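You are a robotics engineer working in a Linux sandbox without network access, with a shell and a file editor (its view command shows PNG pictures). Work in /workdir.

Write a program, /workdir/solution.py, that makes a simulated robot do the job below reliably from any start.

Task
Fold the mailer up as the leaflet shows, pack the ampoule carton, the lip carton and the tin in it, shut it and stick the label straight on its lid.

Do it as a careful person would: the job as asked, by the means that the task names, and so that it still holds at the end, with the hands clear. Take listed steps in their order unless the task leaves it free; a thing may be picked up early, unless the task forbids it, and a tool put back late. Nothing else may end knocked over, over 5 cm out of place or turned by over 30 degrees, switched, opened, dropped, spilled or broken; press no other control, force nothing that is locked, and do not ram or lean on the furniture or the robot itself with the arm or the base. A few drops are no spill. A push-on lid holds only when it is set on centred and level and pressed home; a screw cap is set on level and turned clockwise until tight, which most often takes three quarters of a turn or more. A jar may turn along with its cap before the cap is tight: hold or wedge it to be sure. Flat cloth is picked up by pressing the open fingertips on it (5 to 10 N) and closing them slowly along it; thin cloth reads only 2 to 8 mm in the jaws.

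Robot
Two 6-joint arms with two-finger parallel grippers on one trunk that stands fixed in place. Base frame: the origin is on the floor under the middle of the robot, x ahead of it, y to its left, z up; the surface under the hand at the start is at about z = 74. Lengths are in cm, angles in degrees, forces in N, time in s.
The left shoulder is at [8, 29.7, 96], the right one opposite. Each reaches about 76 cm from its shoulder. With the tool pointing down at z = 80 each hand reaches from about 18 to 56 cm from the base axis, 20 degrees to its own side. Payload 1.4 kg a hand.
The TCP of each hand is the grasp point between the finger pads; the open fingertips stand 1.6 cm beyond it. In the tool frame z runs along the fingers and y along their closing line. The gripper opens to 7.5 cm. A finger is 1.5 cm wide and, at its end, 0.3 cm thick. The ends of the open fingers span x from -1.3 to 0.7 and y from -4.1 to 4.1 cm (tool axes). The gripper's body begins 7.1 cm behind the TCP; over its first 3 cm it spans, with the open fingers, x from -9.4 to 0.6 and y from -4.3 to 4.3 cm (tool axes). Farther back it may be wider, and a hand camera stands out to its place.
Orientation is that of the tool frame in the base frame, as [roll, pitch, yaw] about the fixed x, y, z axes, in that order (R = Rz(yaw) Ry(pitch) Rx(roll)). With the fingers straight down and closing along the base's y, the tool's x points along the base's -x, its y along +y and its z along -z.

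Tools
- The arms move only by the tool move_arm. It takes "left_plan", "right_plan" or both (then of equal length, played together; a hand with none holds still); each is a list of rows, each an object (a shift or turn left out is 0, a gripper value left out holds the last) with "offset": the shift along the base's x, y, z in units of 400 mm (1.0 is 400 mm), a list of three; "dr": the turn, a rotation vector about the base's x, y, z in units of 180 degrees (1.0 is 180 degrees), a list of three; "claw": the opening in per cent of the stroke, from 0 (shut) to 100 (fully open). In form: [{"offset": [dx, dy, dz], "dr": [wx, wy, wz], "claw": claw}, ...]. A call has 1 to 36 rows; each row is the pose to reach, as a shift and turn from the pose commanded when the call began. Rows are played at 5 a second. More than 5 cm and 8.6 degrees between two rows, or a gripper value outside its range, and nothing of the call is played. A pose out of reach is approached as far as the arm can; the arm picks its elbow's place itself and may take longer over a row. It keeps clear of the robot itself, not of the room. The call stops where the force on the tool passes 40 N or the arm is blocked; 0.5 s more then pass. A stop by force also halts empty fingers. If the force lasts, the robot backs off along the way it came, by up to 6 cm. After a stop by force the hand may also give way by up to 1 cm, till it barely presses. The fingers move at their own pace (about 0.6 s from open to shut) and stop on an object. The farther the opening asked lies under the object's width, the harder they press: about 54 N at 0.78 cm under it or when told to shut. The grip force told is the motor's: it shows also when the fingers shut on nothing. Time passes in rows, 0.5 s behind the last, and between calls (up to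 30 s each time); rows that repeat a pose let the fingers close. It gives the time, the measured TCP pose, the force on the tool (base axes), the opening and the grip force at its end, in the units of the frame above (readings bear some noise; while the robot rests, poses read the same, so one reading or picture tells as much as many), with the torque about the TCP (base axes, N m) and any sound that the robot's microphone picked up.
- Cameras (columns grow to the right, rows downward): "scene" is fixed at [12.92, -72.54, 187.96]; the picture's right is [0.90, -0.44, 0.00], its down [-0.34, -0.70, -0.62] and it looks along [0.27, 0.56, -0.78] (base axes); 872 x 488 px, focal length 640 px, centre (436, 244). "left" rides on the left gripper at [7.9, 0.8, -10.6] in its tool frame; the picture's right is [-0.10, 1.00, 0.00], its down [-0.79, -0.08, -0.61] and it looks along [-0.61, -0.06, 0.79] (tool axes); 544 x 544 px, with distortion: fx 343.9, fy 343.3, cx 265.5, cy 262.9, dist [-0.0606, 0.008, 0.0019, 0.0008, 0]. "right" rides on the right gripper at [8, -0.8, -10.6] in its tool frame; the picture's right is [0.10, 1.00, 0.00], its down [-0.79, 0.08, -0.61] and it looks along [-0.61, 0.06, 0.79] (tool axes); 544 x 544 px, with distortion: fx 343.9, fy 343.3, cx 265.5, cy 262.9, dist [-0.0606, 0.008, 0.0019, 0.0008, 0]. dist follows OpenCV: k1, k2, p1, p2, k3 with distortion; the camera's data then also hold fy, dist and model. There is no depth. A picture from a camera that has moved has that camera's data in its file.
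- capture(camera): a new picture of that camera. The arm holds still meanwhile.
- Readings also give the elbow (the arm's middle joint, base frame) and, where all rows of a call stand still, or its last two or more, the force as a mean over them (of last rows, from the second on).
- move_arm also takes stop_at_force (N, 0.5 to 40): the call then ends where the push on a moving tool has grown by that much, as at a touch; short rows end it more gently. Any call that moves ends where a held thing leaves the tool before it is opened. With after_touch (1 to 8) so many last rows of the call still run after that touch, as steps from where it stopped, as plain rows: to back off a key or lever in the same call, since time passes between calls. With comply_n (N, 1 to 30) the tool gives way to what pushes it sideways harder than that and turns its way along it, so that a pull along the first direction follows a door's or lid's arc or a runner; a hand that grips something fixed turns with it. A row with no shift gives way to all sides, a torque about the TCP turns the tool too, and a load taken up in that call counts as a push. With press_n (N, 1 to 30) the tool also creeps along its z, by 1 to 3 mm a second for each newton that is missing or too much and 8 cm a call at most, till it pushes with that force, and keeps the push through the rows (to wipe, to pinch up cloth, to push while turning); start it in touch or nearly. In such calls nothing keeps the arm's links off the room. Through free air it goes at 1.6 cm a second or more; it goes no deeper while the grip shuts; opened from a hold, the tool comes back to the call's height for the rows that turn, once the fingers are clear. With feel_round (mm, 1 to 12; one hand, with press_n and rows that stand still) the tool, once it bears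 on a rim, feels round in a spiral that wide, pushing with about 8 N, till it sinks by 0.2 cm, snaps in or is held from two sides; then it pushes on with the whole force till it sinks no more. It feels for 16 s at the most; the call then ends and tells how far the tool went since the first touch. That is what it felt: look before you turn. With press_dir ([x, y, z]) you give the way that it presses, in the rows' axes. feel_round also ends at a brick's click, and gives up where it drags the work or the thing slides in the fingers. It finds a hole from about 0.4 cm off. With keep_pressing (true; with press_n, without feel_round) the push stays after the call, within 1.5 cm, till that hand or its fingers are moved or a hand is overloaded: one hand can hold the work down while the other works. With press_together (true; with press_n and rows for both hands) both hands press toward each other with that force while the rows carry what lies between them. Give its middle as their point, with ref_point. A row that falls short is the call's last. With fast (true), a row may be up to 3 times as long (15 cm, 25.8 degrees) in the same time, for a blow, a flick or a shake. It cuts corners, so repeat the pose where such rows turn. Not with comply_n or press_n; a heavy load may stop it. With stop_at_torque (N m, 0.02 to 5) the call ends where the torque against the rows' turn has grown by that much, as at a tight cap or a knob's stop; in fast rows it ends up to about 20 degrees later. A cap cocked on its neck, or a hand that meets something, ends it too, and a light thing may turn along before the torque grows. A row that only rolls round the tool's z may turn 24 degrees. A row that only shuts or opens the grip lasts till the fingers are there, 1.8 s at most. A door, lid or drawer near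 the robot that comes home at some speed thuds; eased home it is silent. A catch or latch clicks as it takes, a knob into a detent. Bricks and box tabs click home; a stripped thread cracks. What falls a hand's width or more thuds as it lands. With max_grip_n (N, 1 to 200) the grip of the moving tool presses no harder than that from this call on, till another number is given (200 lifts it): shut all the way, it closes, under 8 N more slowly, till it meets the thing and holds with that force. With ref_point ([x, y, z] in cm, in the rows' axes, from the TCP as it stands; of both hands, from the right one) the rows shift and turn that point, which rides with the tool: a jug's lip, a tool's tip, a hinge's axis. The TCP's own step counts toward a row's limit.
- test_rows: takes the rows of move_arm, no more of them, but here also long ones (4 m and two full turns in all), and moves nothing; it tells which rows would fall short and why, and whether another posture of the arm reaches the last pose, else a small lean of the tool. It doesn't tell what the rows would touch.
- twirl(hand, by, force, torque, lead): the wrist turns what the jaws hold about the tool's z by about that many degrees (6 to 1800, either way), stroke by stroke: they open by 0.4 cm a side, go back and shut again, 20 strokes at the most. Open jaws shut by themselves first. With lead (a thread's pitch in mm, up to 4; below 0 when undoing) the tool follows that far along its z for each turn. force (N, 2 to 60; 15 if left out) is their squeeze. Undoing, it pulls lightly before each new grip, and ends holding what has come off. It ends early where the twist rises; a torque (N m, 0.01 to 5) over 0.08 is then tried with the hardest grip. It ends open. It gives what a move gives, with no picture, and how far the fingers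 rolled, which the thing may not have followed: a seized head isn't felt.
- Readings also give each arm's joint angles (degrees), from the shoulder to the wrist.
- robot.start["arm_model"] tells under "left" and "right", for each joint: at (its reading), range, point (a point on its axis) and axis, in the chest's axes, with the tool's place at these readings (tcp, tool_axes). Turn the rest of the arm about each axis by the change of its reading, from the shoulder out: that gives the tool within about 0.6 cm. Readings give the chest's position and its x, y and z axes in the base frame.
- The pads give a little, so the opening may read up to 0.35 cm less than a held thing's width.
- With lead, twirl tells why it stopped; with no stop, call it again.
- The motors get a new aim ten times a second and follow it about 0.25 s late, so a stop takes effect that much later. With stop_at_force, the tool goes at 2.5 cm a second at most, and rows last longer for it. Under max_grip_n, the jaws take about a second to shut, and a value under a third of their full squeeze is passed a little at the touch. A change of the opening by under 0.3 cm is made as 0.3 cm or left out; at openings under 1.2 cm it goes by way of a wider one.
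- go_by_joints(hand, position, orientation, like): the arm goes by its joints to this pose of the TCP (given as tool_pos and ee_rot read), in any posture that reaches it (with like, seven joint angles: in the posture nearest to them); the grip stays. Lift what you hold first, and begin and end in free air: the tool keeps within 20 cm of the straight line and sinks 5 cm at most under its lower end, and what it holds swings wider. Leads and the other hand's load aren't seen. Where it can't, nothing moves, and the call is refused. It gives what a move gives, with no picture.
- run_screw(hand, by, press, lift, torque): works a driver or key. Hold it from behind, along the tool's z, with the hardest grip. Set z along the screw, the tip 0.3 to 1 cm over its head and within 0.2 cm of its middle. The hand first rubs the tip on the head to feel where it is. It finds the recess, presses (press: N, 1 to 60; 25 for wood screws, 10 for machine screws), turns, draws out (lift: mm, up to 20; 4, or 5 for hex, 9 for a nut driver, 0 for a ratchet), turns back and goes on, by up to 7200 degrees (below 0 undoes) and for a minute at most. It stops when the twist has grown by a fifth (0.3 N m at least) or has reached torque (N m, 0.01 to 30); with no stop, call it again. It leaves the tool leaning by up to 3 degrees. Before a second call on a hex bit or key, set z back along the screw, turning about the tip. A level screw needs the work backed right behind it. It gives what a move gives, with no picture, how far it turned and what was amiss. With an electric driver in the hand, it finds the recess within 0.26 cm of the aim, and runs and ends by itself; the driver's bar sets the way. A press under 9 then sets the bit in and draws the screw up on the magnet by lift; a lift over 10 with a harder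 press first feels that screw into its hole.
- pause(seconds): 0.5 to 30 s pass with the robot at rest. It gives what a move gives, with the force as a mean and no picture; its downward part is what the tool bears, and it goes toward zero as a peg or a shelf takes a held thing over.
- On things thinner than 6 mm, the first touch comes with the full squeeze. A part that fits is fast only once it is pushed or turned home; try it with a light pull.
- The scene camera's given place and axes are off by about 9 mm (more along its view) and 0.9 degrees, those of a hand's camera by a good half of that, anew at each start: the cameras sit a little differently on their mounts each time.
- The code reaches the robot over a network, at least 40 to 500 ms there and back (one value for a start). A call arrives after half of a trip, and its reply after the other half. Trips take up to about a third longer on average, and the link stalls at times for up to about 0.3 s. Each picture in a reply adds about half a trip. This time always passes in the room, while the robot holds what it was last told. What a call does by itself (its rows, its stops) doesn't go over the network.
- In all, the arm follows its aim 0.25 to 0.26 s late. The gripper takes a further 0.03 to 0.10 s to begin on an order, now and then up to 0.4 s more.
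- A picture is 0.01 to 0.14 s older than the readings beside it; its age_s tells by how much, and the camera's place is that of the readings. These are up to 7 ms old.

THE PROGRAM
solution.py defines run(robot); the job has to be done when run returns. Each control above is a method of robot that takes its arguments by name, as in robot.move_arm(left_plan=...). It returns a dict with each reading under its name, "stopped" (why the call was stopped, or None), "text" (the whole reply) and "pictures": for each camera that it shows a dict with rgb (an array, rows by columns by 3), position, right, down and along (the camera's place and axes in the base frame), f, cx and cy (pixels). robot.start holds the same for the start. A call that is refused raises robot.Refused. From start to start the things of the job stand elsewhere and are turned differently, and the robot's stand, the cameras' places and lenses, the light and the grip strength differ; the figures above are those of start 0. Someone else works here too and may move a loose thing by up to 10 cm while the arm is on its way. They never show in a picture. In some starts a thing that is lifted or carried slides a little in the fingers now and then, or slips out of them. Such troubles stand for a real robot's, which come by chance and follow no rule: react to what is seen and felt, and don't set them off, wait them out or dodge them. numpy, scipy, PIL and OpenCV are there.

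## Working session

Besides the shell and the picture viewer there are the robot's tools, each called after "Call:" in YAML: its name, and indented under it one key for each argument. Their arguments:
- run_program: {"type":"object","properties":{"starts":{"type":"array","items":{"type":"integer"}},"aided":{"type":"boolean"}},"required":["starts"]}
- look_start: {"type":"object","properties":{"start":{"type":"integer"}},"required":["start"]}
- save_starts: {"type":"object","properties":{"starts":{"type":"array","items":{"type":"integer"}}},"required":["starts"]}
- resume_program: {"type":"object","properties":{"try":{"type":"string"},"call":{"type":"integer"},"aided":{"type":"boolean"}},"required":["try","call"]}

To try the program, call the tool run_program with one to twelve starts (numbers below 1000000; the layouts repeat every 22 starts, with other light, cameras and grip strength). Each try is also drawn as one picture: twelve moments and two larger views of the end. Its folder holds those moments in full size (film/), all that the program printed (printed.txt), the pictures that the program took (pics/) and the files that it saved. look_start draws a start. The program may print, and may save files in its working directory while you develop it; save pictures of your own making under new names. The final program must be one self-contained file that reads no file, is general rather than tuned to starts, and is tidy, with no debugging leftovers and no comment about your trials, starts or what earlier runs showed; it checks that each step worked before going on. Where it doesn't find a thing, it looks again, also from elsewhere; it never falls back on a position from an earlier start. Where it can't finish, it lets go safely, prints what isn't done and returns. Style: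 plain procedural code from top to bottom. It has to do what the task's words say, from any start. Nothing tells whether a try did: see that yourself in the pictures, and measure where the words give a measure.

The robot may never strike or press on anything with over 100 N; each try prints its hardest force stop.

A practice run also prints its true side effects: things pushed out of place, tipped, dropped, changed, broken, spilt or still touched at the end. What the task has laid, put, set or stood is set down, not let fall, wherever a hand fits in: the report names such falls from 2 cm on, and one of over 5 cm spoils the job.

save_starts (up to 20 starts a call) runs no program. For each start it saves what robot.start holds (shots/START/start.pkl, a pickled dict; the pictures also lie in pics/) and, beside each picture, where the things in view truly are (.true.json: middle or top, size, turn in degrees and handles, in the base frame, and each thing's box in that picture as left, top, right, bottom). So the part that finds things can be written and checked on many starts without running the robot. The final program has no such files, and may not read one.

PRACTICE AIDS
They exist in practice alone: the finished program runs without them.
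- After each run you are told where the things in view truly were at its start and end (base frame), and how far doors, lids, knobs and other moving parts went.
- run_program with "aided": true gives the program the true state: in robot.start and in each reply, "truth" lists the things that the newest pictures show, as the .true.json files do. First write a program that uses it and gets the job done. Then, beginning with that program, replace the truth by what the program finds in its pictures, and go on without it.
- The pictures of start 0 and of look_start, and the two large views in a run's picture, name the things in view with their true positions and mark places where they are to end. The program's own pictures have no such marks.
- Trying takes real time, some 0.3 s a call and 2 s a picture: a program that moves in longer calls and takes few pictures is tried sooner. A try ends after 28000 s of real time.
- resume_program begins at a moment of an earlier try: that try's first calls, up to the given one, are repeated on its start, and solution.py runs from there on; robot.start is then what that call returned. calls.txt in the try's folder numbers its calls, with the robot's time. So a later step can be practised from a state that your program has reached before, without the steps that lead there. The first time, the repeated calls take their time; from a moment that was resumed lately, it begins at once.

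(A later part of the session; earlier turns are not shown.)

```bash
cd /workdir && cat src/40_fold.py
```

```text
# ---------------------------------------------------------------- laying the blank straight

LEFT_EDGE, RIGHT_EDGE = (np.array([(side * FLAP_U, v, 0) for v in (-5, 0, 5)]) for side in (-1, 1))
BEST_X = 38
# Inner corners of the blank that face each other, with room for a fingertip of the left and of the right hand.
CORNER_PAIRS = np.array([np.multiply(pair, (side, 1, 1))[::order] for side, order in product((1, -1), (1, -1))
                         for pair in ([(15.8, -6.35, 0), (-15.8, 6.35, 0)], [(9.45, 23.55, 0), (-15.8, -6.35, 0)])])


def work_pose(x):
    """The straight pose at this distance that leaves room round the blank and suits both arms."""
    def cost(pose):
        blank, left, right = (room_at(placed(pose, points)).min() for points in (BLANK_OUTLINE, LEFT_EDGE, RIGHT_EDGE))
        return 3 * max(2 - blank, 0) + 3 * max(5 - left, 0) + 1.5 * max(5 - right, 0) + 0.25 * abs(pose[1])
    return min((np.array([x, y, -90]) for y in np.arange(-22, 22, 0.5)), key=cost)


def next_pose(goal):
    """Where the next drag should take the blank: nearer to the goal, clear of the other things, on the table."""
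    turn = wrap(goal[2] - S.mailer[2])
    if abs(turn) <= 50:
        return np.r_[goal[:2], S.mailer[2] + turn]
    turn /= np.ceil(abs(turn) / 48)

    def cost(pose):
        total = 0.2 * length(pose[:2] - goal[:2]) + 0.1 * awkwardness(drag_tracks(CORNER_PAIRS, pose)).min()
        for share in (0.35, 0.7, 1):
            points = placed(S.mailer + share * (pose - S.mailer), BLANK_OUTLINE)
            total += max(1.5 - room_at(points).min(), 0) + max(S.edge - 9 - points[:, 0].min(), 0) + max(11 - points[:, 0].min(), 0)
        return total
    shifts = np.arange(-10, 10.1, 1.25)
    return min((np.array([goal[0] + dx, goal[1] + dy, S.mailer[2] + turn]) for dx, dy in product(shifts, shifts)), key=cost)


def drag_tracks(pairs, target):
    """The ways of these pairs of corners over the table, by step, pair and hand."""
    return np.array([placed(pose, pairs) for pose in np.linspace(S.mailer, target, 5)])


def awkwardness(tracks):
    reach = np.maximum(length(tracks[..., :2] - [(37, 14), (37, -14)]) - 5, 0) ** 2 / 10
    off_table = np.maximum(max(S.edge + 2.5, 21) - tracks[..., 0], 0)
    blocked = np.maximum(4 - room_at(tracks.reshape(-1, 3)), 0).reshape(reach.shape)
    crossed = np.maximum(12 - (tracks[..., 0, 1] - tracks[..., 1, 1]), 0)
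    return (reach + 9 * off_table + 3 * blocked).max(0).sum(1) + 3 * crossed.max(0)


def drag_ways(hand, pair, target, lean, forward, yaw):
    """A shut finger comes down beside the blank, slides into its corner and takes that along."""
    R, k = tool(lean, forward, yaw), HANDS.index(hand)
    track = drag_tracks(pair, target)[:, k]
    first, last = (placed(pose, pair[k] + 1.1 * np.sign(pair[k])) for pose in (S.mailer, target))
    ahead = np.gradient(track, axis=0) @ about(Z, -90) * (OUTWARD[hand], 1, 0)
    pushes = 2 * ahead / np.maximum(length(ahead), 0.15)[:, None] - 5 * Z
    steps = [(first, 9, 0 * Z), (first, 1.5, 0 * Z), (first, 0, 0 * Z), (first, 0, -5 * Z), (track[0], 0, -5 * Z),
             *((p, 0, push) for p, push in zip(track, pushes)), (track[-1], 0, -5 * Z), (last, 0, -3 * Z), (last, 0.5, 0 * Z)]
    return [at(hand, (0, 0, dip(R) + z), R, push=push, pose=(*p[:2], -90)) for p, z, push in steps]


def drag(target):
    """The hands take the flat blank between two of its inner corners and slide it to the target pose."""
    pair = CORNER_PAIRS[awkwardness(drag_tracks(CORNER_PAIRS, target)).argmin()]
    postures, other = {}, None
    for hand in HANDS:
        postures[hand] = choose(hand, lambda **posture: drag_ways(hand, pair, target, **posture), obstacles(), other,
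                                lean=(10, 20, 0, 30), forward=(10, 20, 0, 30, -10), yaw=(0, 20, 40))
        other = swept(hand, drag_ways(hand, pair, target, **postures[hand]))
    arrive({hand: drag_ways(hand, pair, target, **postures[hand])[0] for hand in HANDS})
    for hand in HANDS:
        look(hand)
    plans = {hand: drag_ways(hand, pair, target, **postures[hand]) for hand in HANDS}
    together({hand: ways[:2] for hand, ways in plans.items()}, 3, settle=0)
    if move({hand: ways[2:] for hand, ways in plans.items()}, 1.0, settle=0):
        S.mailer = target
    together({hand: [shifted(S.aim[hand], 9 * Z)] for hand in HANDS}, 3, settle=0)


def lay_straight(x, slack=1.0):
    goal = work_pose(x)
    for tries in range(9):
        if (abs(wrap(goal - S.mailer)) < np.array([0.9, 1.8, 4.5]) * (slack + tries / 8)).all():
            return
        drag(next_pose(goal))
        if not find_mailer([picture(hand) for hand in HANDS]) and not find_mailer(look_from(LOOKOUTS[1:2])):
            raise Failed('the blank was lost from sight')
    raise Failed('the blank could not be laid straight')


# ---------------------------------------------------------------- creasing flaps that lie on the table

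def hold_down(hand, places, avoid, sweeps=(), push=(0, 0, -25)):
    """Presses the mailer on the table with the shut fingers, out of the way of the other hand's waypoints."""
    def make(place, lean, forward, turn):
        R = tool(lean, forward, *turn)
        return [at(hand, (*place, z + CARD + dip(R)), R, push=share * np.array(push)) for z, share in ((9, 0), (1.8, 0), (-0.1, 0), (-0.1, 1))]
    chosen = choose(hand, make, obstacles(sweeps=sweeps), swept(OTHER[hand], avoid), place=places, lean=(20, 30, 10, 40),
                    forward=(10, 0, 20, -10), turn=((0, 0), (0, 45), (0, 90), (-25, 0), (25, 0), (25, 90), (-50, 0)))
    arrive({hand: make(**chosen)[0], OTHER[hand]: avoid[0]})
    look(hand)
    ways = make(**chosen)
    stroke(hand, ways[:2], cm=3, settle=0)
    stroke(hand, ways[2:], cm=0.7)


def let_go(hand):
    here = S.aim[hand]
    stroke(hand, [shifted(here, 0.3 * Z), shifted(here, 8.5 * Z)], cm=2.5, settle=0)


# A flap that lies on the table: a point of its hinge, the way it runs from there and how far.
Flap = namedtuple('Flap', 'hinge runs span')


def round_hinge(flap, angle, radius, behind=0.45, lowest=0.5):
    """The place just behind the flap's outer face at this angle and distance from its hinge."""
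    c, s = cos_sin(angle)
    place = flap.hinge + flap.runs * (radius * c + behind * s)
    return place + Z * max(CARD / 2 + radius * s - behind * c, lowest)


def leaning(flap, R, lean):
    return about(np.cross(flap.runs, Z), -lean) @ R


def pry_ways(hand, flap, R, floor=0.0, edge=0.0):
    """The upright finger meets the table beside the flap, pushes on its edge and lifts it by friction."""
    def beside(out, z, inward=0, down=0):
        return at(hand, flap.hinge + flap.runs * (flap.span + 0.3 + out) + z * Z, R, push=-inward * flap.runs - down * Z)
    lift = []
    for angle in np.linspace(0, 48, 4):
        c, s = cos_sin(angle)
        lift.append(at(hand, flap.hinge + flap.runs * (0.3 + edge + flap.span * c) + Z * (floor + 0.3 + flap.span * s), R,
                       push=-7.5 * (c * flap.runs + 0.3 * s * Z)))
    return SimpleNamespace(over=[beside(1.3, 9), beside(1.3, 3)], touch=[beside(1.3, dip(R)), beside(1.3, dip(R) - 0.1, down=6)],
                           push=[beside(1.3, floor, 2, 4), beside(0, floor, 10, 4), beside(0, floor, 7.5, 3)], lift=lift,
                           leave=[beside(0.5, 0.75 * flap.span + 0.5), beside(1.8, 0.6 * flap.span)])


def joined(parts):
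    return [way for ways in vars(parts).values() for way in ways]


def pry(hand, flap, R):
    ways = pry_ways(hand, flap, R)
    stroke(hand, ways.over[1:] + ways.touch, cm=0.8)
    floor = tip_on_mailer(hand)[2]
    stroke(hand, pry_ways(hand, flap, R, floor).push, cm=0.6)
    edge = np.clip((tip_on_mailer(hand) - flap.hinge) @ flap.runs - flap.span - 0.3, -0.8, 0.8)
    log('floor %.2f edge %.2f' % (floor, edge))
    ways = pry_ways(hand, flap, R, floor, edge)
    stroke(hand, ways.lift, cm=1.6, settle=0)
    stroke(hand, ways.leave + ways.over[1:], cm=2)


def scoop_ways(hand, flap, R, leans, radius, top):
    """The leaning finger gets under the raised edge and carries the flap round its hinge to the top angle."""
    def way(angle, distance, push=(0, 0, 0)):
        tilted = leaning(flap, R, np.interp(angle, (0, 70), leans))
        return at(hand, round_hinge(flap, angle, distance, lowest=dip(tilted) + 0.15), tilted, push=push)
    span = flap.span
    enter = [way(30, span + 3), way(0, span + 1.5), way(0, span - 0.6), way(20, span - 0.9), way(40, span - 1.4)]
    carry = [way(angle, radius) for angle in np.linspace(60, top, 2 + int(top - 60) // 18)]
    if top < 170:
        return SimpleNamespace(enter=enter, carry=carry, leave=[way(top - 25, span), way(top - 40, span + 3)])
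    return SimpleNamespace(enter=enter, carry=carry + [way(top + 3, radius, -4 * Z)],
                           leave=[way(150, radius), way(120, radius), way(95, radius + 0.5), way(72, span + 0.5), way(62, span + 4)])


def crease(hand, name, flap, postures, radius, top, hold_places, guesses, pressed=0.0):
    """Lifts a flap off the table and folds it to the top angle, while the other hand holds the blank down."""
    S.unsure = list(guesses)
    cloud = obstacles(without=[name])
    upright = choose(hand, lambda R: joined(pry_ways(hand, flap, R)), cloud, None, R=postures)['R']
    scoop = choose(hand, lambda R, leans: joined(scoop_ways(hand, flap, R, leans, radius, top)), cloud, None,
                   R=postures, leans=[(45, 45), (35, 40), (25, 35)])
    path = joined(pry_ways(hand, flap, upright)) + joined(scoop_ways(hand, flap, radius=radius, top=top, **scoop))
    hold_down(OTHER[hand], hold_places, path, [{name: angle} for angle in np.arange(90, top + 1, 40)])
    stroke(hand, pry_ways(hand, flap, upright).over, cm=3)
    look(hand, spread=STILL)
    for _ in range(4):
        if edge_height(name) < 1.1:
            pry(hand, flap, upright)
            look(hand, {name: (S.folds[name], 20)})
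    if edge_height(name) < 1.1:
        raise Failed(f'the {name} did not come off the table')
    ways = scoop_ways(hand, flap, radius=radius, top=top, **scoop)
    stroke(hand, ways.enter[:1], cm=3, settle=0)
    stroke(hand, ways.enter[1:] + ways.carry, settle=1 + round(5 * pressed))
    stroke(hand, ways.leave, cm=1.8)
    look(hand, guesses)
    let_go(OTHER[hand])


def front_wall_pry_ways(floor=0.0, edge=0.0):
    """The pad of one open finger meets the wall's edge. Rocked on its corner, the finger becomes a ramp under that edge."""
    def way(radius, z, inward=0.0, down=0.0, lean=-3, yaw=12, forward=11, gap=6):
        R = about(Z, -yaw) @ about(X, forward) @ tool(lean, spin=90)
        place = (5 + 0.55 * (1 - cos_sin(lean)[0]), -FLOOR_V - radius, z + 0.5 * abs(R[2, 0]))
        return at('right', place, R, gap, inward * Y - down * Z, finger=-Y)
    lift = []
    for angle in range(12, 73, 12):
        c, s = cos_sin(angle)
        lift.append(way(edge + WALL * c - 0.1, floor - 0.9 + WALL * s, 7.5 * (1 - angle / 250), -min(angle / 10, 2),
                        38 - angle / 3, -15 + angle / 5, 11 + min(angle / 3, 8), 6 - angle / 20))
    return SimpleNamespace(
        over=[way(8.3, 9), way(8.3, 3)], touch=[way(8.3, 0.1), way(8.3, 0, 0, 6)],
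        push=[way(8.3, floor, 2, 4), way(6.9, floor, 9, 4), way(6.9, floor, 7.5, 4)],
        rock=[way(WALL + edge, floor, 7.5, 3, lean, yaw) for lean, yaw in ((18, 12), (38, 12), (38, -15))], lift=lift,
        leave=[way(4.6, 7.5, 0, 0, 15, 0, 10, 2.4), way(7.1, 9, 0, 0, 15, 0, 10, 0)])


def front_wall_fold_ways():
    """The shut fingers carry the raised wall over until it nearly lies on the floor, so that it springs back to upright."""
    def way(angle, radius=5.6, force=0.0):
        c, s = cos_sin(angle)
        place = round_hinge(Flap(np.array([6.5, -FLOOR_V, 0]), -Y, WALL), angle, radius)
        return at('right', place, tool(15, 10, spin=90), push=force * (s * Y + c * Z))
    return SimpleNamespace(enter=[way(20, 8.5), way(15, 6.5), way(40, 6, 2)],
                           carry=[way(angle, force=angle / 20) for angle in (60, 80, 100, 120, 140, 160, 175)] + [way(175, force=15)],
                           leave=[way(175, force=6), way(150, force=4), way(120, force=2), way(95), way(80), way(70, 8)])


def pry_front_wall():
    stroke('right', front_wall_pry_ways().over[1:] + front_wall_pry_ways().touch, cm=0.8)
    floor = tip_on_mailer('right')[2] - 3 * cos_sin(11)[1]
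    stroke('right', front_wall_pry_ways(floor).push, cm=0.6)
    edge = np.clip(3 - tip_on_mailer('right')[1] - FLOOR_V - WALL, -0.8, 0.8)
    log('floor %.2f edge %.2f' % (floor, edge))
    ways = front_wall_pry_ways(floor, edge)
    for way in ways.rock + ways.lift:
        stroke('right', [way], settle=0)
    stroke('right', ways.leave)


def fold_front_wall():
    S.unsure = ['front wall', 'left front ear', 'right front ear']
    lay_straight(S.edge + 15.3)
    hold_down('left', [(-1, 3.8), (0, 3.8), (1, 3.8)], joined(front_wall_pry_ways()) + joined(front_wall_fold_ways()), [{'front wall': 90}], 18)
    stroke('left', [S.aim['left']._replace(push=S.aim['left'].push - 4 * X)])
    for tries in range(5):
        if S.folds['front wall'] < 15 and abs(wrap(S.mailer[2] + 90)) < 15:
            stroke('right', front_wall_pry_ways().over[:1], cm=3)
            look('right')
            pry_front_wall()
            look('right', {'front wall': (S.folds['front wall'], 15, 33)})
    if S.folds['front wall'] < 15:
        raise Failed('the front wall did not come off the table')
    ways = front_wall_fold_ways()
    stroke('right', ways.enter)
    for way in ways.carry:
        stroke('right', [way])
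    stroke('right', ways.leave)
    look('right', {'front wall': (60, 88), 'left front ear': (-38,), 'right front ear': (0, -38)})
    let_go('left')


def lift_side_flap(hand):
    flap = Flap(np.array([17.5, 0, 0]), X, FLAP_U - 17.5)
    crease(hand, hand + ' inner wall', flap, [tool(0, forward, yaw) for yaw in (0, 15) for forward in (5, 12, 18)], 5, 85,
           [(3, 0), (5, 0), (1, 0)], {hand + ' outer wall': (8,), hand + ' wall top': (12,), hand + ' inner wall': (0, 15)})


def fold_back_ear(hand):
    flap = Flap(np.array([EAR_U, 8.5, 0]), X, 5.1)
    crease(hand, hand + ' back ear', flap, [tool(0, forward, yaw) for yaw in (0, 15, 25) for forward in (8, 15, 22)], 3.5, 172,
           [(3, 4), (5, 3.5)], {hand + ' back ear': (20, 55, 96)}, pressed=1.5)


# ---------------------------------------------------------------- folding flaps that stand

def lead_round(hand, ways):
    """Goes through waypoints whose push is a mere direction, with the force that the crease is felt to need.

    The hand that holds the mailer pushes against it.
    """
    holder, force = S.aim[OTHER[hand]], 0.0
    for way in ways:
        push = force * way.push
        together({hand: [way._replace(push=push)], OTHER[hand]: [holder._replace(push=holder.push - 0.8 * push * (1, 1, 0))]}, 1.5)
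        force = np.clip(felt(hand) @ way.push, 0, 11)


def pinch_fold_ways(hand, hinge, runs, toward, R, radius, start, flat=True):
    """One open finger leads a standing flap round its hinge; both may then press it flat on the panel it hangs on."""
    def way(angle, push=0.0, behind=0.5, room=1.0):
        c, s = cos_sin(angle)
        height = radius * s - behind * c
        gap = height + room if angle > 95 else radius + room
        return at(hand, hinge + runs * (radius * c + behind * s) + toward * height, R, gap, push * (toward * c - runs * s), toward)

    def off(near):
        return shifted(near, -6.5 * near.R[:, 2])
    first = min(start, 20) - 20
    parts = SimpleNamespace(enter=[off(way(first)), way(first)], carry=[way(angle, 1) for angle in (*np.linspace(first + 30, 90, 7), 105, 120)])
    if flat:
        parts.carry.append(way(135, 1))
        parts.close = [way(145, room=0.15)]
        parts.shut = [at(hand, hinge - 0.75 * radius * runs + 0.15 * toward, R)]
        parts.leave = [way(150, room=0.3), way(130), way(110), way(90, behind=1.0), off(way(90, behind=1.0))]
    else:
        parts.close = [way(100)]
        parts.leave = [way(80), way(55, behind=1.0), off(way(55, behind=1.0))]
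    return parts


def pinch_fold(hand, ways, pressed=0.0):
    holder = S.aim[OTHER[hand]]
    stroke(hand, ways.enter, cm=2.5, settle=0)
    lead_round(hand, ways.carry)
    together({hand: ways.close, OTHER[hand]: [holder]})
    if pressed:
        stroke(hand, ways.shut, settle=round(5 * pressed), max_grip_n=40)


def pinch(hand, name, force=200):
    grip(hand, 0, force, wait=0.2)
    if reading(hand).gap < 0.1:
        raise Failed(f'the {hand} hand missed the {name}')


def hold_front_wall(hand, avoid):
    """Takes the front wall from above, sets it a little short of upright and presses it on the table."""
    def make(u, lean):
        R = about(X, 4) @ tool(lean, spin=90)
        return [at(hand, (u, -FLOOR_V - 0.25, z), R, gap, (0, 0, -down))
                for z, gap, down in ((10, 4, 0), (7, 4, 0), (4.5, 3, 0), (4.5, 0, 0), (4.5, 0, 14))]
    chosen = choose(hand, make, obstacles(without=['front wall']), swept(OTHER[hand], avoid), u=(3.5, 5, 6.2), lean=(15, 25, 35))
    arrive({hand: make(**chosen)[0], OTHER[hand]: avoid[0]})
    look(hand)
    ways = make(**chosen)
    stroke(hand, ways[:3], cm=2.5)
    pinch(hand, 'front wall')
    stroke(hand, ways[4:])


def release(hand, gap=3, back=7):
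    stroke(hand, [shifted(S.aim[hand], 0)], settle=0)
    grip(hand, gap)
    stroke(hand, [shifted(S.aim[hand], back * Z)], cm=2.5, settle=0)


def fold_front_ear(hand):
    name = hand + ' front ear'
    S.unsure = [name, 'front wall']

    def make(lean, forward):
        hinge = np.array([EAR_U + 0.3, -FLOOR_V - 0.15, 2.6])
        return pinch_fold_ways(hand, hinge, X, Y, tool(lean, forward, spin=90), 3.6, S.folds[name])
    chosen = choose(hand, lambda **choice: joined(make(**choice)), obstacles(without=[name, 'front wall']), None,
                    lean=(28, 20, 12), forward=(6, 0))
    hold_front_wall(OTHER[hand], joined(make(**chosen)))
    look(hand)
    ways = make(**chosen)
    pinch_fold(hand, ways, pressed=1.0)
    stroke(hand, ways.leave, max_grip_n=200)
    look(hand, {name: (-30, 10, 50, 92)})
    release(OTHER[hand])
```

```bash
cd /workdir && cat src/45_walls.py src/70_run.py dev/probe2.py
```

```text
# ---------------------------------------------------------------- the back wall and the double side walls

def back_wall_ways(hand, start, end, forward):
    """The fingers take the standing back ear from above and turn with it round the back wall's hinge."""
    def way(angle, gap=0.0, back_off=0.0):
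        R = tool(0, forward + angle - start)
        pinch = np.array([EAR_U + 0.2, FLOOR_V, CARD / 2]) + about(X, angle) @ (0, 4.9, 2.9)
        return at(hand, pinch + (1.2 - back_off) * R[:, 2], R, gap)
    return SimpleNamespace(take=[way(start, 4, 7), way(start, 4, 4), way(start, 4)],
                           carry=[way(angle) for angle in np.linspace(start, end, 9)],
                           back=[way(angle) for angle in np.linspace(end, 0.5 * (end - 5), 4)],
                           leave=[way(0.5 * (end - 5), 4), way(0.5 * (end - 5), 4, 7)])


def raise_back_wall(hand):
    """Raises the back wall in two goes, as the wrist cannot turn far enough in one, and keeps hold of it."""
    path = joined(back_wall_ways(hand, S.folds['back wall'], 64, -2)) + joined(back_wall_ways(hand, 27, 86, -2))
    hold_down(OTHER[hand], [(3, -1), (5, -1), (1, -1)], path, [{'back wall': angle} for angle in (30, 60, 75, 88)], (0, 0, -8))
    for end in (64, 86)[int(S.folds['back wall'] > 18):]:
        stroke(hand, back_wall_ways(hand, S.folds['back wall'], end, -2).take[:1], cm=2.5)
        look(hand, {'back wall': (S.folds['back wall'],)})
        ways = back_wall_ways(hand, S.folds['back wall'], end, -2)
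        stroke(hand, ways.take, cm=2)
        pinch(hand, 'back ear', 40)
        stroke(hand, ways.carry, degrees=5)
        if end < 80:
            stroke(hand, ways.back)
            grip(hand, 4)
            stroke(hand, ways.leave, cm=2.5)
        S.folds['back wall'] = end if end > 80 else 27
    let_go(OTHER[hand])


def roll_ways(hand, forward):
    """The shut fingers raise the side flap; then one holds the outer wall while the other leads the inner wall down."""
    flap = Flap(np.array([FLOOR_U, -0.7, 0]), X, FLAP_U - FLOOR_U)

    def behind(angle, radius, lean, gap):
        R = tool(lean, forward)
        return at(hand, round_hinge(flap, angle, radius, lowest=1.0), R, gap, finger=Z)

    def astride(outer, inner):
        across = np.array(inner) - outer
        R = tool(np.degrees(np.arctan2(across[1], -across[0])), forward)
        return at(hand, ((outer[0] + inner[0]) / 2, flap.hinge[1], (outer[1] + inner[1]) / 2), R, length(across))
    return SimpleNamespace(
        enter=[behind(25, 18, 45, 0), behind(0, 16, 45, 0), behind(0, 12, 45, 0)],
        carry=[behind(20, 11.3, 50, 0), behind(40, 10.8, 58, 2.5), behind(55, 10.6, 62, 5), behind(72, 10.6, 62, 7.3),
               behind(88, 10.6, 62, 7.3), astride((10.5, 3.6), (7.2, 10.2))],
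        roll=[astride((10.45, 3.6), (6.1, 8.8)), astride((10.45, 3.6), (5.7, 7.1)), astride((10.45, 3.6), (6, 5.4)),
              astride((10.45, 3.4), (6.8, 3.7))])


def roll_side(hand):
    parts = [f'{hand} {name}' for name in ('outer wall', 'wall top', 'inner wall', 'front ear', 'back ear')]
    S.unsure = ['back wall', *parts]
    chosen = choose(hand, lambda forward: joined(roll_ways(hand, forward)), obstacles(without=parts), standing(OTHER[hand]),
                    forward=(28, 24, 20, 15))
    travel(hand, roll_ways(hand, **chosen).enter[0])
    look(hand, {name: (S.folds[name],) for name in ('back wall', *parts[3:])})
    ways = roll_ways(hand, **chosen)
    stroke(hand, ways.enter, cm=1.8)
    stroke(hand, ways.carry + ways.roll)
    seat_tabs(hand, tool(0, chosen['forward']))
    S.folds.update(zip(parts, (90, 84, 96, 92, 92)))
    S.latched.append(hand)


def seat_tabs(hand, R):
    """A firm pinch brings the tabs over the floor's slots; a light one slides down the wall and draws them in."""
    def way(z, gap, down=0):
        return at(hand, (FLOOR_U + 0.1 - max(gap, 0.9) / 2, 0, z), R, gap, (0, 0, -down))
    clicks = S.clicks
    for squeeze in (9, 7, 12, 9):
        stroke(hand, [way(1.4, 3.4), way(1.4, 3.4, 3), way(1.4, 0, 5)], cm=0.8, settle=2)
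        stroke(hand, [way(1.3, 1.5), way(3.3, 1.5)])
        grip(hand, 0, force=squeeze, wait=1)
        for down in range(11, 32, 3):
            stroke(hand, [way(3.3, 0, down)])
            if S.clicks >= clicks + 2 or tip_on_mailer(hand)[2] < 1.7:
                break
        stroke(hand, [way(tip_on_mailer(hand)[2] + 0.3, 0, 9)], max_grip_n=200)
        if S.clicks > clicks:
            return
    raise Failed(f'the tabs of the {hand} wall did not click home')


def roll_left_side():
    """The right hand holds the back wall up by its ear until the left side wall holds it."""
    S.unsure = ['back wall', 'right back ear']
    raise_back_wall('right')
    stroke('right', [S.aim['right']._replace(push=-9 * Z)])
    roll_side('left')
    stroke('right', [shifted(S.aim['right'], 0)])
    grip('right', 3)
    here = S.aim['right']
    stroke('right', [shifted(here, 3 * Z - 4 * here.R[:, 2]), shifted(here, 8 * Z - 6 * here.R[:, 2])], cm=2)
    release('left')
    look('right', {'back wall': (85,), 'right back ear': (92,)})


def take_side_wall(hand):
    """Pinches a finished side wall from above and presses it on the table."""
    def make(forward, lean):
        return [at(hand, (FLOOR_U - 0.35, -0.5, z), tool(lean, forward), gap, (0, 0, -down))
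                for z, gap, down in ((10.5, 3.4, 0), (7.5, 3.4, 0), (2.8, 3.4, 0), (2.8, 0, 9))]
    walls = [f'{hand} {name}' for name in ('outer wall', 'wall top', 'inner wall', 'front ear', 'back ear')]
    chosen = choose(hand, make, obstacles(without=walls), standing(OTHER[hand]), forward=(28, 24, 20, 34), lean=(0, 5))
    travel(hand, make(**chosen)[0])
    look(hand)
    ways = make(**chosen)
    stroke(hand, ways[:3], cm=2)
    pinch(hand, 'side wall')
    stroke(hand, ways[3:])


def slide_box(hand, target):
    take_side_wall(hand)
    held, turn = S.aim[hand], about(Z, wrap(target[2] - S.mailer[2]))
    stroke(hand, [held._replace(push=-2 * Z),
                  Way(placed(target, (held.p - placed(S.mailer, np.zeros(3))) @ about(Z, S.mailer[2])), turn @ held.R, -2 * Z, 0)])
    S.mailer = target
    release(hand)
    look(hand)


def room_for_right_side():
    """The pose nearest to the present one at which the right hand passes the feeder when it works on the side flap."""
    reach = np.array([(u, v, 0) for u, v in product((26, 31, 36), (-5, 0, 5, 9))])
    left = np.array([(-FLOOR_U - 3, v, 0) for v in (-5, 0, 5)])

    def cost(pose):
        return (3 * max(4 - room_at(placed(pose, reach)).min(), 0) + 3 * max(2 - room_at(placed(pose, left)).min(), 0)
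                + 0.2 * abs(pose[1]) + 0.8 * abs(pose[0] - BEST_X) + 3 * max(S.edge + 5 - pose[0], 0))
    return min((np.array([x, y, -90]) for x, y in product(np.arange(BEST_X - 4, BEST_X + 8), np.arange(-10, 25))), key=cost)


def roll_right_side():
    take_side_wall('left')
    roll_side('right')
    release('left')
    release('right')
    look('right')


# ---------------------------------------------------------------- the job

def set_up(robot):
    S.robot, S.reply, S.clicks, S.wariness, S.label_there = robot, robot.start, 0, 0.0, True
    S.aim, S.sent, S.lead, S.places, S.unsure, S.latched, S.packed = {}, {}, {}, {}, [], [], []
    S.error, S.mount, S.cast, S.load = ({hand: value for hand in HANDS} for value in (NO_ERROR, np.zeros(3), np.zeros(2), NO_LOAD))
    S.doubt = np.diag(np.r_[ARM_SPREAD, ARM_SPREAD, MOVED] ** 2)
    S.mailer, S.folds, S.clutter = np.zeros(3), dict.fromkeys(NAMES[1:], 0.0), np.zeros((0, 3))
    for hand in HANDS:
        start_from_reading(hand, S.reply[hand + '_finger_gap'])


def back_off():
    """Both hands stop pushing, open a little and draw back along their fingers."""
    for hand in HANDS:
        start_from_reading(hand, S.sent[hand].gap)
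    S.load = dict.fromkeys(HANDS, NO_LOAD)
    move({hand: [S.aim[hand]._replace(gap=min(reading(hand).gap + 1.8, FULL_GAP))] for hand in HANDS}, settle=3, max_grip_n=200)
    for hand in HANDS:
        here = S.aim[hand]
        if here.p[2] < TABLE + 18:
            for back in (9, 6, 3):
                ways = [shifted(here, -back * here.R[:, 2]), shifted(here, 3 * Z - back * here.R[:, 2])]
                if limit_margin(loaded_joints(hand, ways)[0]) > -1:
                    move({hand: ways}, cm=2)
                    break


def fold_next():
    """Takes the next step of folding the box. Tells whether there was one left."""
    if 'left' not in S.latched:
        if S.folds['front wall'] < 74:
            fold_front_wall()
        elif S.folds['right front ear'] < 68:
            fold_front_ear('right')
        elif S.folds['left front ear'] < 68:
            fold_front_ear('left')
        elif edge_height('left inner wall') < 2.5:
            lay_straight(max(BEST_X, S.edge + 6), 1.5)
            lift_side_flap('left')
        elif S.folds['left back ear'] < 72:
            fold_back_ear('left')
        elif S.folds['right back ear'] < 72:
            fold_back_ear('right')
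        else:
            roll_left_side()
    elif 'right' not in S.latched:
        goal = room_for_right_side()
        if length((goal - S.mailer) * (1, 1, 0.4)) > 3:
            slide_box('left', goal)
        elif edge_height('right inner wall') < 2.5:
            lift_side_flap('right')
        else:
            roll_right_side()
    else:
        return False
    return True


def see_through(take_step, most):
    """Takes steps until none is left. After one that fails, the hands let go and the table is looked over anew."""
    trouble_met = 'it took too many steps'
    for _ in range(most):
        try:
            if not take_step():
                return
        except (Failed, S.robot.Refused) as failure:
            trouble_met = str(failure)
            print(f'Trying again, as {failure}.')
            back_off()
            survey(S.unsure)
    raise Failed(trouble_met)
def probes(robot):
    global VERBOSE
    VERBOSE = 0
    rng = np.random.default_rng(int(abs(robot.start['right_tool_pos'][1]) * 100)); out = []
    P = (0, 0, -90)
    def pose(hand, x, y, z, post, gap): return at(hand, (y, x, z), tool(*post), gap, pose=P)
    def post(): return (rng.uniform(-5, 45), rng.uniform(-8, 28), rng.uniform(-25, 25), rng.choice([0, 45, 90, 90]) + rng.uniform(-5, 5))
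    def beam(c, r): return (np.hypot(np.maximum(c[:, 5:, 0] - BEAM[0], 0), np.maximum(c[:, 5:, 2] - BEAM[1], 0)) - r[5:]).min()
    S.mailer = np.array([40, 0, -90.]); S.edge = 15
    for k in range(22):
        gl, gr = rng.choice([0, 0, 0, 4]), rng.choice([0, 4, 6, 7.4])
        while True:
            lw = pose('left', rng.uniform(34, 46), rng.uniform(0, 8), 6, post(), gl)
            if trouble('left', [lw], obstacles(), None) < 3: break
        together({'right': [parked('right', gr)]}, cm=4); travel('left', lw)
        a, r = arm_balls('left', joints_of('left', [S.sent['left']]), [gl], NO_ERROR); n = 0
        for _ in range(400):
            p, z = post(), rng.choice([3, 6, 6, 9, 14]); d = np.r_[cos_sin(rng.uniform(170, 290)), 0]
            end = lw.p + rng.normal(0, 3, 3) * (1, 1, 0); w = pose('right', 0, 0, z, p, gr)
            cand = [w._replace(p=np.r_[(end + s * d)[:2], w.p[2]]) for s in np.arange(32, -5, -0.3)]
            q = joints_of('right', cand); b, _ = arm_balls('right', q, [gr] * len(q), NO_ERROR)
            room = (length(a[:, :, None] - b[:, None]) - r[:, None] - r).min((1, 2)); j = np.argmax(room < 0)
            if j < 25 or j + 10 > len(q) or limit_margin(q[j - 25:j + 10]) < 2 or beam(b[j - 25:j + 10], r) < 1.5: continue
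            ws = [cand[j - 25]._replace(p=cand[j - 25].p - 6 * Y)] + cand[j - 25:j + 10]
            try: t = robot.test_rows(right_plan=[row_for(S.sent['right'], w) for w in ws])['text']
            except robot.Refused as e: log('refused', e); continue
            out.append((tuple(S.sent['left']), tuple(reading('left')), [tuple(w) for w in ws], t)); n += 1
            if n >= 14: break
        pickle.dump(out, open('probes.pkl', 'wb'))
def run(robot):
    set_up(robot)
    if 'mailer' in T and abs(wrap(T['mailer']['yaw'] + 90)) < 12 and T['mailer']['centre'][0] < 34.5: return probes(robot)
    try:
        survey(); x = max(S.edge + 15.8, 37.3); log('edge', S.edge, 'goal', work_pose(x))
        lay_straight(x); checkpoint('laid')
    except Failed as e: log('FAILED', e)
```

```bash
cd /workdir && cat src/50_pack.py src/55_lid.py src/60_label.py
```

```text
# ---------------------------------------------------------------- packing

STACK_V = 1.0


def on_thing(hand, pose, bottom, hold, tilt, gap, up=0.0, down=0.0):
    """A waypoint with the fingers across a thing's width. The hold is the hand's lean and its place along the thing."""
    R = about(X, tilt) @ tool(hold[0], spin=90)
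    place = (hold[1], -0.6 * up * np.tan(np.radians(tilt)), bottom + 0.3 + dip(R) + 2.4 * abs(R[2, 1]) + up)
    return at(hand, place, R, gap, (0, 0, -down), pose=pose)


def taking_ways(hand, name, hold, turn, tilt):
    wide = min(GOODS[name][1] + 1.8, FULL_GAP)
    return [on_thing(hand, S.goods[name] + (0, 0, turn), TRAY_FLOOR, hold, tilt, gap, up)
            for gap, up in ((wide, 7), (wide, 2.2), (wide, 0), (0, 0), (0, 9))]


def laying_ways(hand, name, level, hold, turn, tilt):
    width = GOODS[name][1]
    pose = np.array([*placed(S.mailer, (0, STACK_V, 0))[:2], S.mailer[2] + turn])
    return [on_thing(hand, pose, level, hold, tilt, gap, up, down) for gap, up, down in
            ((width, 9.5 - level, 0), (width, 1.2, 0), (width, -0.15, 2), (width + 0.8, 0, 0), (width + 0.8, 9.5 - level, 0))]


def plan_packing(hand, name, level):
    """The hold, and the turn and tilt for taking and for laying, that are the least trouble."""
    long, wide = GOODS[name][:2]
    turns = range(0, 360, 30) if long == wide else (0, 180)
    turns_in_box = (0, -10, 10, 180, 170, 190) if long > 2 * FLOOR_V - 1 else (90, 270, 0, 180)
    cloud, other = obstacles(without=['clutter']), standing(OTHER[hand])
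    options = []
    for hold in product((25, 35, 45, 15, 0), {0, 0.33 * (long - wide)}):
        take = min((trouble(hand, taking_ways(hand, name, hold, turn, tilt), cloud, other) + 0.6 * abs(tilt), turn, tilt)
                   for turn, tilt in product(turns, (0, 7, -7)))
        lay = min((trouble(hand, laying_ways(hand, name, level, hold, turn, tilt), cloud, other)
                   + 0.2 * abs(tilt) + 0.1 * abs(wrap(turn, 90)), turn, tilt) for turn, tilt in product(turns_in_box, (0, 6, -6, 12, -12)))
        options.append((take[0] + lay[0] + 0.5 * hold[1] + 0.02 * abs(hold[0] - 25), hold, take[1:], lay[1:]))
    log(name, min(options))
    return min(options)[1:]


def pack(name, level):
    hand = 'left'
    long, wide = GOODS[name][:2]
    hold, take, lay = plan_packing(hand, name, level)
    travel(hand, taking_ways(hand, name, hold, *take)[0])
    look(hand)
    ways = taking_ways(hand, name, hold, *take)
    stroke(hand, ways[:2], cm=2.5, settle=0)
    stroke(hand, ways[2:3], cm=0.8)
    grip(hand, 0, force=18, wait=0.6)
    stroke(hand, ways[4:], cm=2, carrying=True)
    local = np.outer(np.linspace(-1, 1, 3) * (long - wide) / 2 - hold[1], about(Y, hold[0])[:, 0])
    S.load[hand] = np.c_[local, np.full(3, wide / 2)]
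    travel(hand, laying_ways(hand, name, level, hold, *lay)[0]._replace(gap=0), carrying=True)
    S.load[hand] = NO_LOAD
    look(hand)
    ways = laying_ways(hand, name, level, hold, *lay)
    stroke(hand, [way._replace(gap=0) for way in ways[:2]], cm=2, carrying=True)
    stroke(hand, [ways[2]._replace(gap=0)], cm=0.5, settle=2)
    grip(hand, ways[3].gap)
    stroke(hand, ways[3:], cm=2)
    look(hand)


def pack_goods():
    level = CARD
    for name, size in GOODS.items():
        pack(name, level)
        level += size[2]


# ---------------------------------------------------------------- the lid

LID_HINGE = np.array([0, FLOOR_V + 0.1, WALL + CARD / 2])
LID = TUCK_V - LID_V


def on_lid(hand, angle, place, R, gap=0.0, down=0.0, finger=None):
    """A waypoint that is given for the upright lid and has turned forward with it by this angle."""
    turn = about(X, angle)
    return at(hand, LID_HINGE + turn @ place, turn @ R, gap, (0, 0, -down), None if finger is None else turn @ finger)


def hold_lid(hand, avoid):
    """Takes the upright lid from the side, across its flat wing."""
    def make(lean, s):
        R = tool(lean, spin=90)
        return [on_lid(hand, 0, (7.2, 0, s) - back * R[:, 2], R, gap) for back, gap in ((9.5, 4.5), (0, 4.5), (0, 0))]
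    chosen = choose(hand, make, obstacles(without=['lid', hand + ' wing']), swept(OTHER[hand], avoid), lean=(62, 55, 68), s=(6, 5))
    arrive({hand: make(**chosen)[0], OTHER[hand]: avoid[0]})
    look(hand)
    stroke(hand, make(**chosen)[:2], cm=2.5)
    grip(hand, 0)


def let_lid_go(hand):
    grip(hand, 3.5)
    stroke(hand, [shifted(S.aim[hand], -9.5 * S.aim[hand].R[:, 2])], cm=2.5, settle=0)


def tuck_flap_ways(hand):
    """The tuck flap is creased only so far that it still springs against the front wall, which keeps the lid shut."""
    def make(lean, u):
        return pinch_fold_ways(hand, LID_HINGE + (u, 0, LID), Z, -Y, tool(lean, spin=90), 5.1, S.folds.get('tuck flap', 0), flat=False)
    chosen = choose(hand, lambda **choice: joined(make(**choice)), obstacles(without=['tuck flap', 'lid', hand + ' wing']), None,
                    lean=(52, 60, 45), u=(1, 3))
    return lambda: make(**chosen)


def wing_ways(hand):
    def make(lean, s):
        return pinch_fold_ways(hand, LID_HINGE + (WING_U + 0.2, 0, s), X, -Y, tool(lean, spin=90), 3.7, S.folds.get(hand + ' wing', 0))
    chosen = choose(hand, lambda **choice: joined(make(**choice)), obstacles(without=[hand + ' wing', 'lid']), None,
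                    lean=(60, 56, 64), s=(5.2, 4.6))
    return lambda: make(**chosen)


def fold_standing(hand, make, pressed):
    """Gives back the waypoints that let the flap go."""
    travel(hand, make().enter[0])
    look(hand)
    ways = make()
    pinch_fold(hand, ways, pressed)
    return ways.leave


def fold_lid_flaps():
    """The right hand keeps hold of its wing, so as to steady the lid."""
    tuck = tuck_flap_ways('right')
    hold_lid('left', joined(tuck()))
    stroke('right', fold_standing('right', tuck, 0))
    expect(tuck_flap=63)
    look('right')
    leave = fold_standing('right', wing_ways('right'), 0.4)
    expect(right_wing=172)
    let_lid_go('left')
    stroke('left', fold_standing('left', wing_ways('left'), 0.8), max_grip_n=200)
    expect(left_wing=95)
    look('left')
    return leave


def shutting_ways(hand, lean, u):
    """The open fingers sit over the lid's front corner and carry it down; one then presses the lid home."""
    def astride(angle, up=0.0, behind=0.0, force=0.0):
        R = about(X, -min(angle + 8, 28)) @ tool(np.interp(angle, (0, 30), (lean, 20)), spin=90)
        gap = 3.9 / abs(R[1, 1])
        down = 1.3 + gap * abs(R[2, 1]) - 0.5 * abs(R[2, 0])
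        return on_lid(hand, angle, (u, CARD / 2 + behind, LID - down + up), R, gap + behind, force, Y)

    def on_top(angle, force, up=0.0):
        return on_lid(hand, angle, (u, CARD / 2 + 0.2 + up, 7.4), about(X, -7 - angle) @ tool(20, spin=90), 4.4, force, Y)
    return SimpleNamespace(
        enter=[astride(0, 6, 1.5), astride(0, 3.5, 1.5), astride(0, 2, 1.5, 3), astride(0, 0.6, 1.5, 4), astride(0, 0.2, 0, 4)],
        carry=[astride(angle, force=np.interp(angle, (15, 35), (5, 2.5))) for angle in (5, 15, 25, 35, 45, 52, 58, 63, 68)],
        press=[on_top(70, 7), on_top(76, 8), on_top(83, 8), on_top(90, 10), on_top(90, 16)],
        leave=[on_top(90, 6), on_top(90, 0), on_top(90, 0, 1.5), on_top(90, 0, 8)])


def shut_lid(hand, leave):
    chosen = choose(hand, lambda **choice: joined(shutting_ways(hand, **choice)),
                    obstacles(without=['lid', 'tuck flap', 'left wing', 'right wing', 'front wall']), None, lean=(35, 25, 45), u=(2, 4))
    travel(hand, shutting_ways(hand, **chosen).enter[0])
    look(hand)
    ways = shutting_ways(hand, **chosen)
    for way in ways.enter[:3]: stroke(hand, [way])
    stroke(OTHER[hand], leave, max_grip_n=200)
    expect(right_wing=100)
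    for way in ways.enter[3:] + ways.carry + ways.press + ways.leave: stroke(hand, [way])
    expect(lid=90, tuck_flap=90)
    look(hand)


# ---------------------------------------------------------------- the label

LABEL_U, LABEL_PINCH = 2.1, 1.3
LID_TOP = WALL + CARD


def at_label(pose, height, hold, tilt, gap, ahead=0.0, back=0.0):
    """A waypoint of the right hand that pinches the label's near end by its faces. The hold is the hand's yaw and spin."""
    R = about(X, -tilt) @ tool(0, 90, -hold[0], hold[1])
    level = R[:, 2] * (1, 1, 0)
    tip = np.array([1.7 * cos_sin(hold[0])[1], LABEL_PINCH - LABEL_HALF[1] + ahead, height]) - back * level / length(level)
    return at('right', tip, R, gap, pose=pose)


def label_taking_ways(hold, tilt):
    return [at_label(S.places['label'], FEEDER_TOP + up, hold, tilt, gap, back=back)
            for gap, back, up in ((4, 4, 0.5), (4, 0, 0.3), (0, 0, 0.3), (0, 0, 6))]


def label_laying_ways(pose, hold, tilt):
    """The label's far edge meets the lid first, and the fingers come down in an arc about it."""
    def way(angle, gap=0.0, back=0.0, up=0.0):
        c, s = np.multiply(cos_sin(angle), 2 * LABEL_HALF[1] - LABEL_PINCH)
        return at_label(pose, LID_TOP + s + up, hold, tilt, gap, 2 * LABEL_HALF[1] - LABEL_PINCH - c, back)
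    return SimpleNamespace(over=[way(tilt + 5, up=4), way(tilt + 5, up=1.3)], down=[way(angle) for angle in np.linspace(tilt + 5, 7, 6)],
                           leave=[way(7, 1), way(7, 1, 3), way(7, 1, 3, 6)])


def label_place():
    return np.array([*placed(S.mailer, (LABEL_U, 0, 0))[:2], S.mailer[2]])


def plan_label():
    """The hold, and the hand's tilt for taking and for laying, that are the least trouble."""
    at_feeder, at_box = obstacles(without=['label', 'feeder']), obstacles(without=['lid', 'label'])
    options = []
    for hold in product((0, 20, -20, 40, -40), (90, -90)):
        take = min((trouble('right', label_taking_ways(hold, tilt), at_feeder, None) + 0.15 * max(tilt, 22), tilt) for tilt in (15, 22, 30, 40))
        lay = min((trouble('right', joined(label_laying_ways(label_place(), hold, tilt)), at_box, None) + 0.08 * tilt, tilt) for tilt in (30, 40, 50))
        options.append((take[0] + lay[0] + 0.03 * abs(hold[0]), hold, take[1], lay[1]))
    log('label', min(options))
    return min(options)[1:]


def on_label(u, v, R, up=0.0, force=0.0):
    return at('left', (-u, v, LID_TOP + dip(R) + up), R, 0, (0, 0, -force), pose=label_place())


def stick_label():
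    hold, take, lay = plan_label()
    park('left')
    travel('right', label_taking_ways(hold, take)[0])
    look('right')
    ways = label_taking_ways(hold, take)
    stroke('right', ways[:2])
    stroke('right', ways[2:3], settle=3)
    stroke('right', ways[3:], carrying=True)
    del S.places['label']
    ways = label_laying_ways(label_place(), hold, lay)
    travel('right', ways.over[0], carrying=True)
    stroke('right', ways.over[1:], carrying=True)

    def make(lean, yaw):
        R = tool(lean, 0, yaw, 90)
        return [on_label(-5, 2.5, R, 7), on_label(0, 2.5, R, 2.5), on_label(0, 2.5, R, 0.5), on_label(0, 2.5, R, 0, 6)]
    chosen = choose('left', make, obstacles(without=['lid']), swept('right', ways.down + ways.leave), lean=(25, 35, 45, 55), yaw=(0, -15, -30))
    travel('left', make(**chosen)[0])
    look('left')
    stroke('right', label_laying_ways(label_place(), hold, lay).down, cm=0.6)
    stroke('left', make(**chosen)[1:])
    stroke('right', label_laying_ways(label_place(), hold, lay).leave, cm=0.6)
    park('right')
    R = tool(chosen['lean'], 0, chosen['yaw'], 90)
    dabs = ((0.8, 0), (0.1, 0), (0, 7), (0, 7), (0.1, 0), (0.8, 0))
    spots = product((0, -2, 2), np.linspace(3.3, -3.3, 6))
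    stroke('left', [on_label(0, 2.5, R, 0.8)] + [on_label(u, v, R, *dab) for u, v in spots for dab in dabs])
    let_go('left')
    look('left')
```

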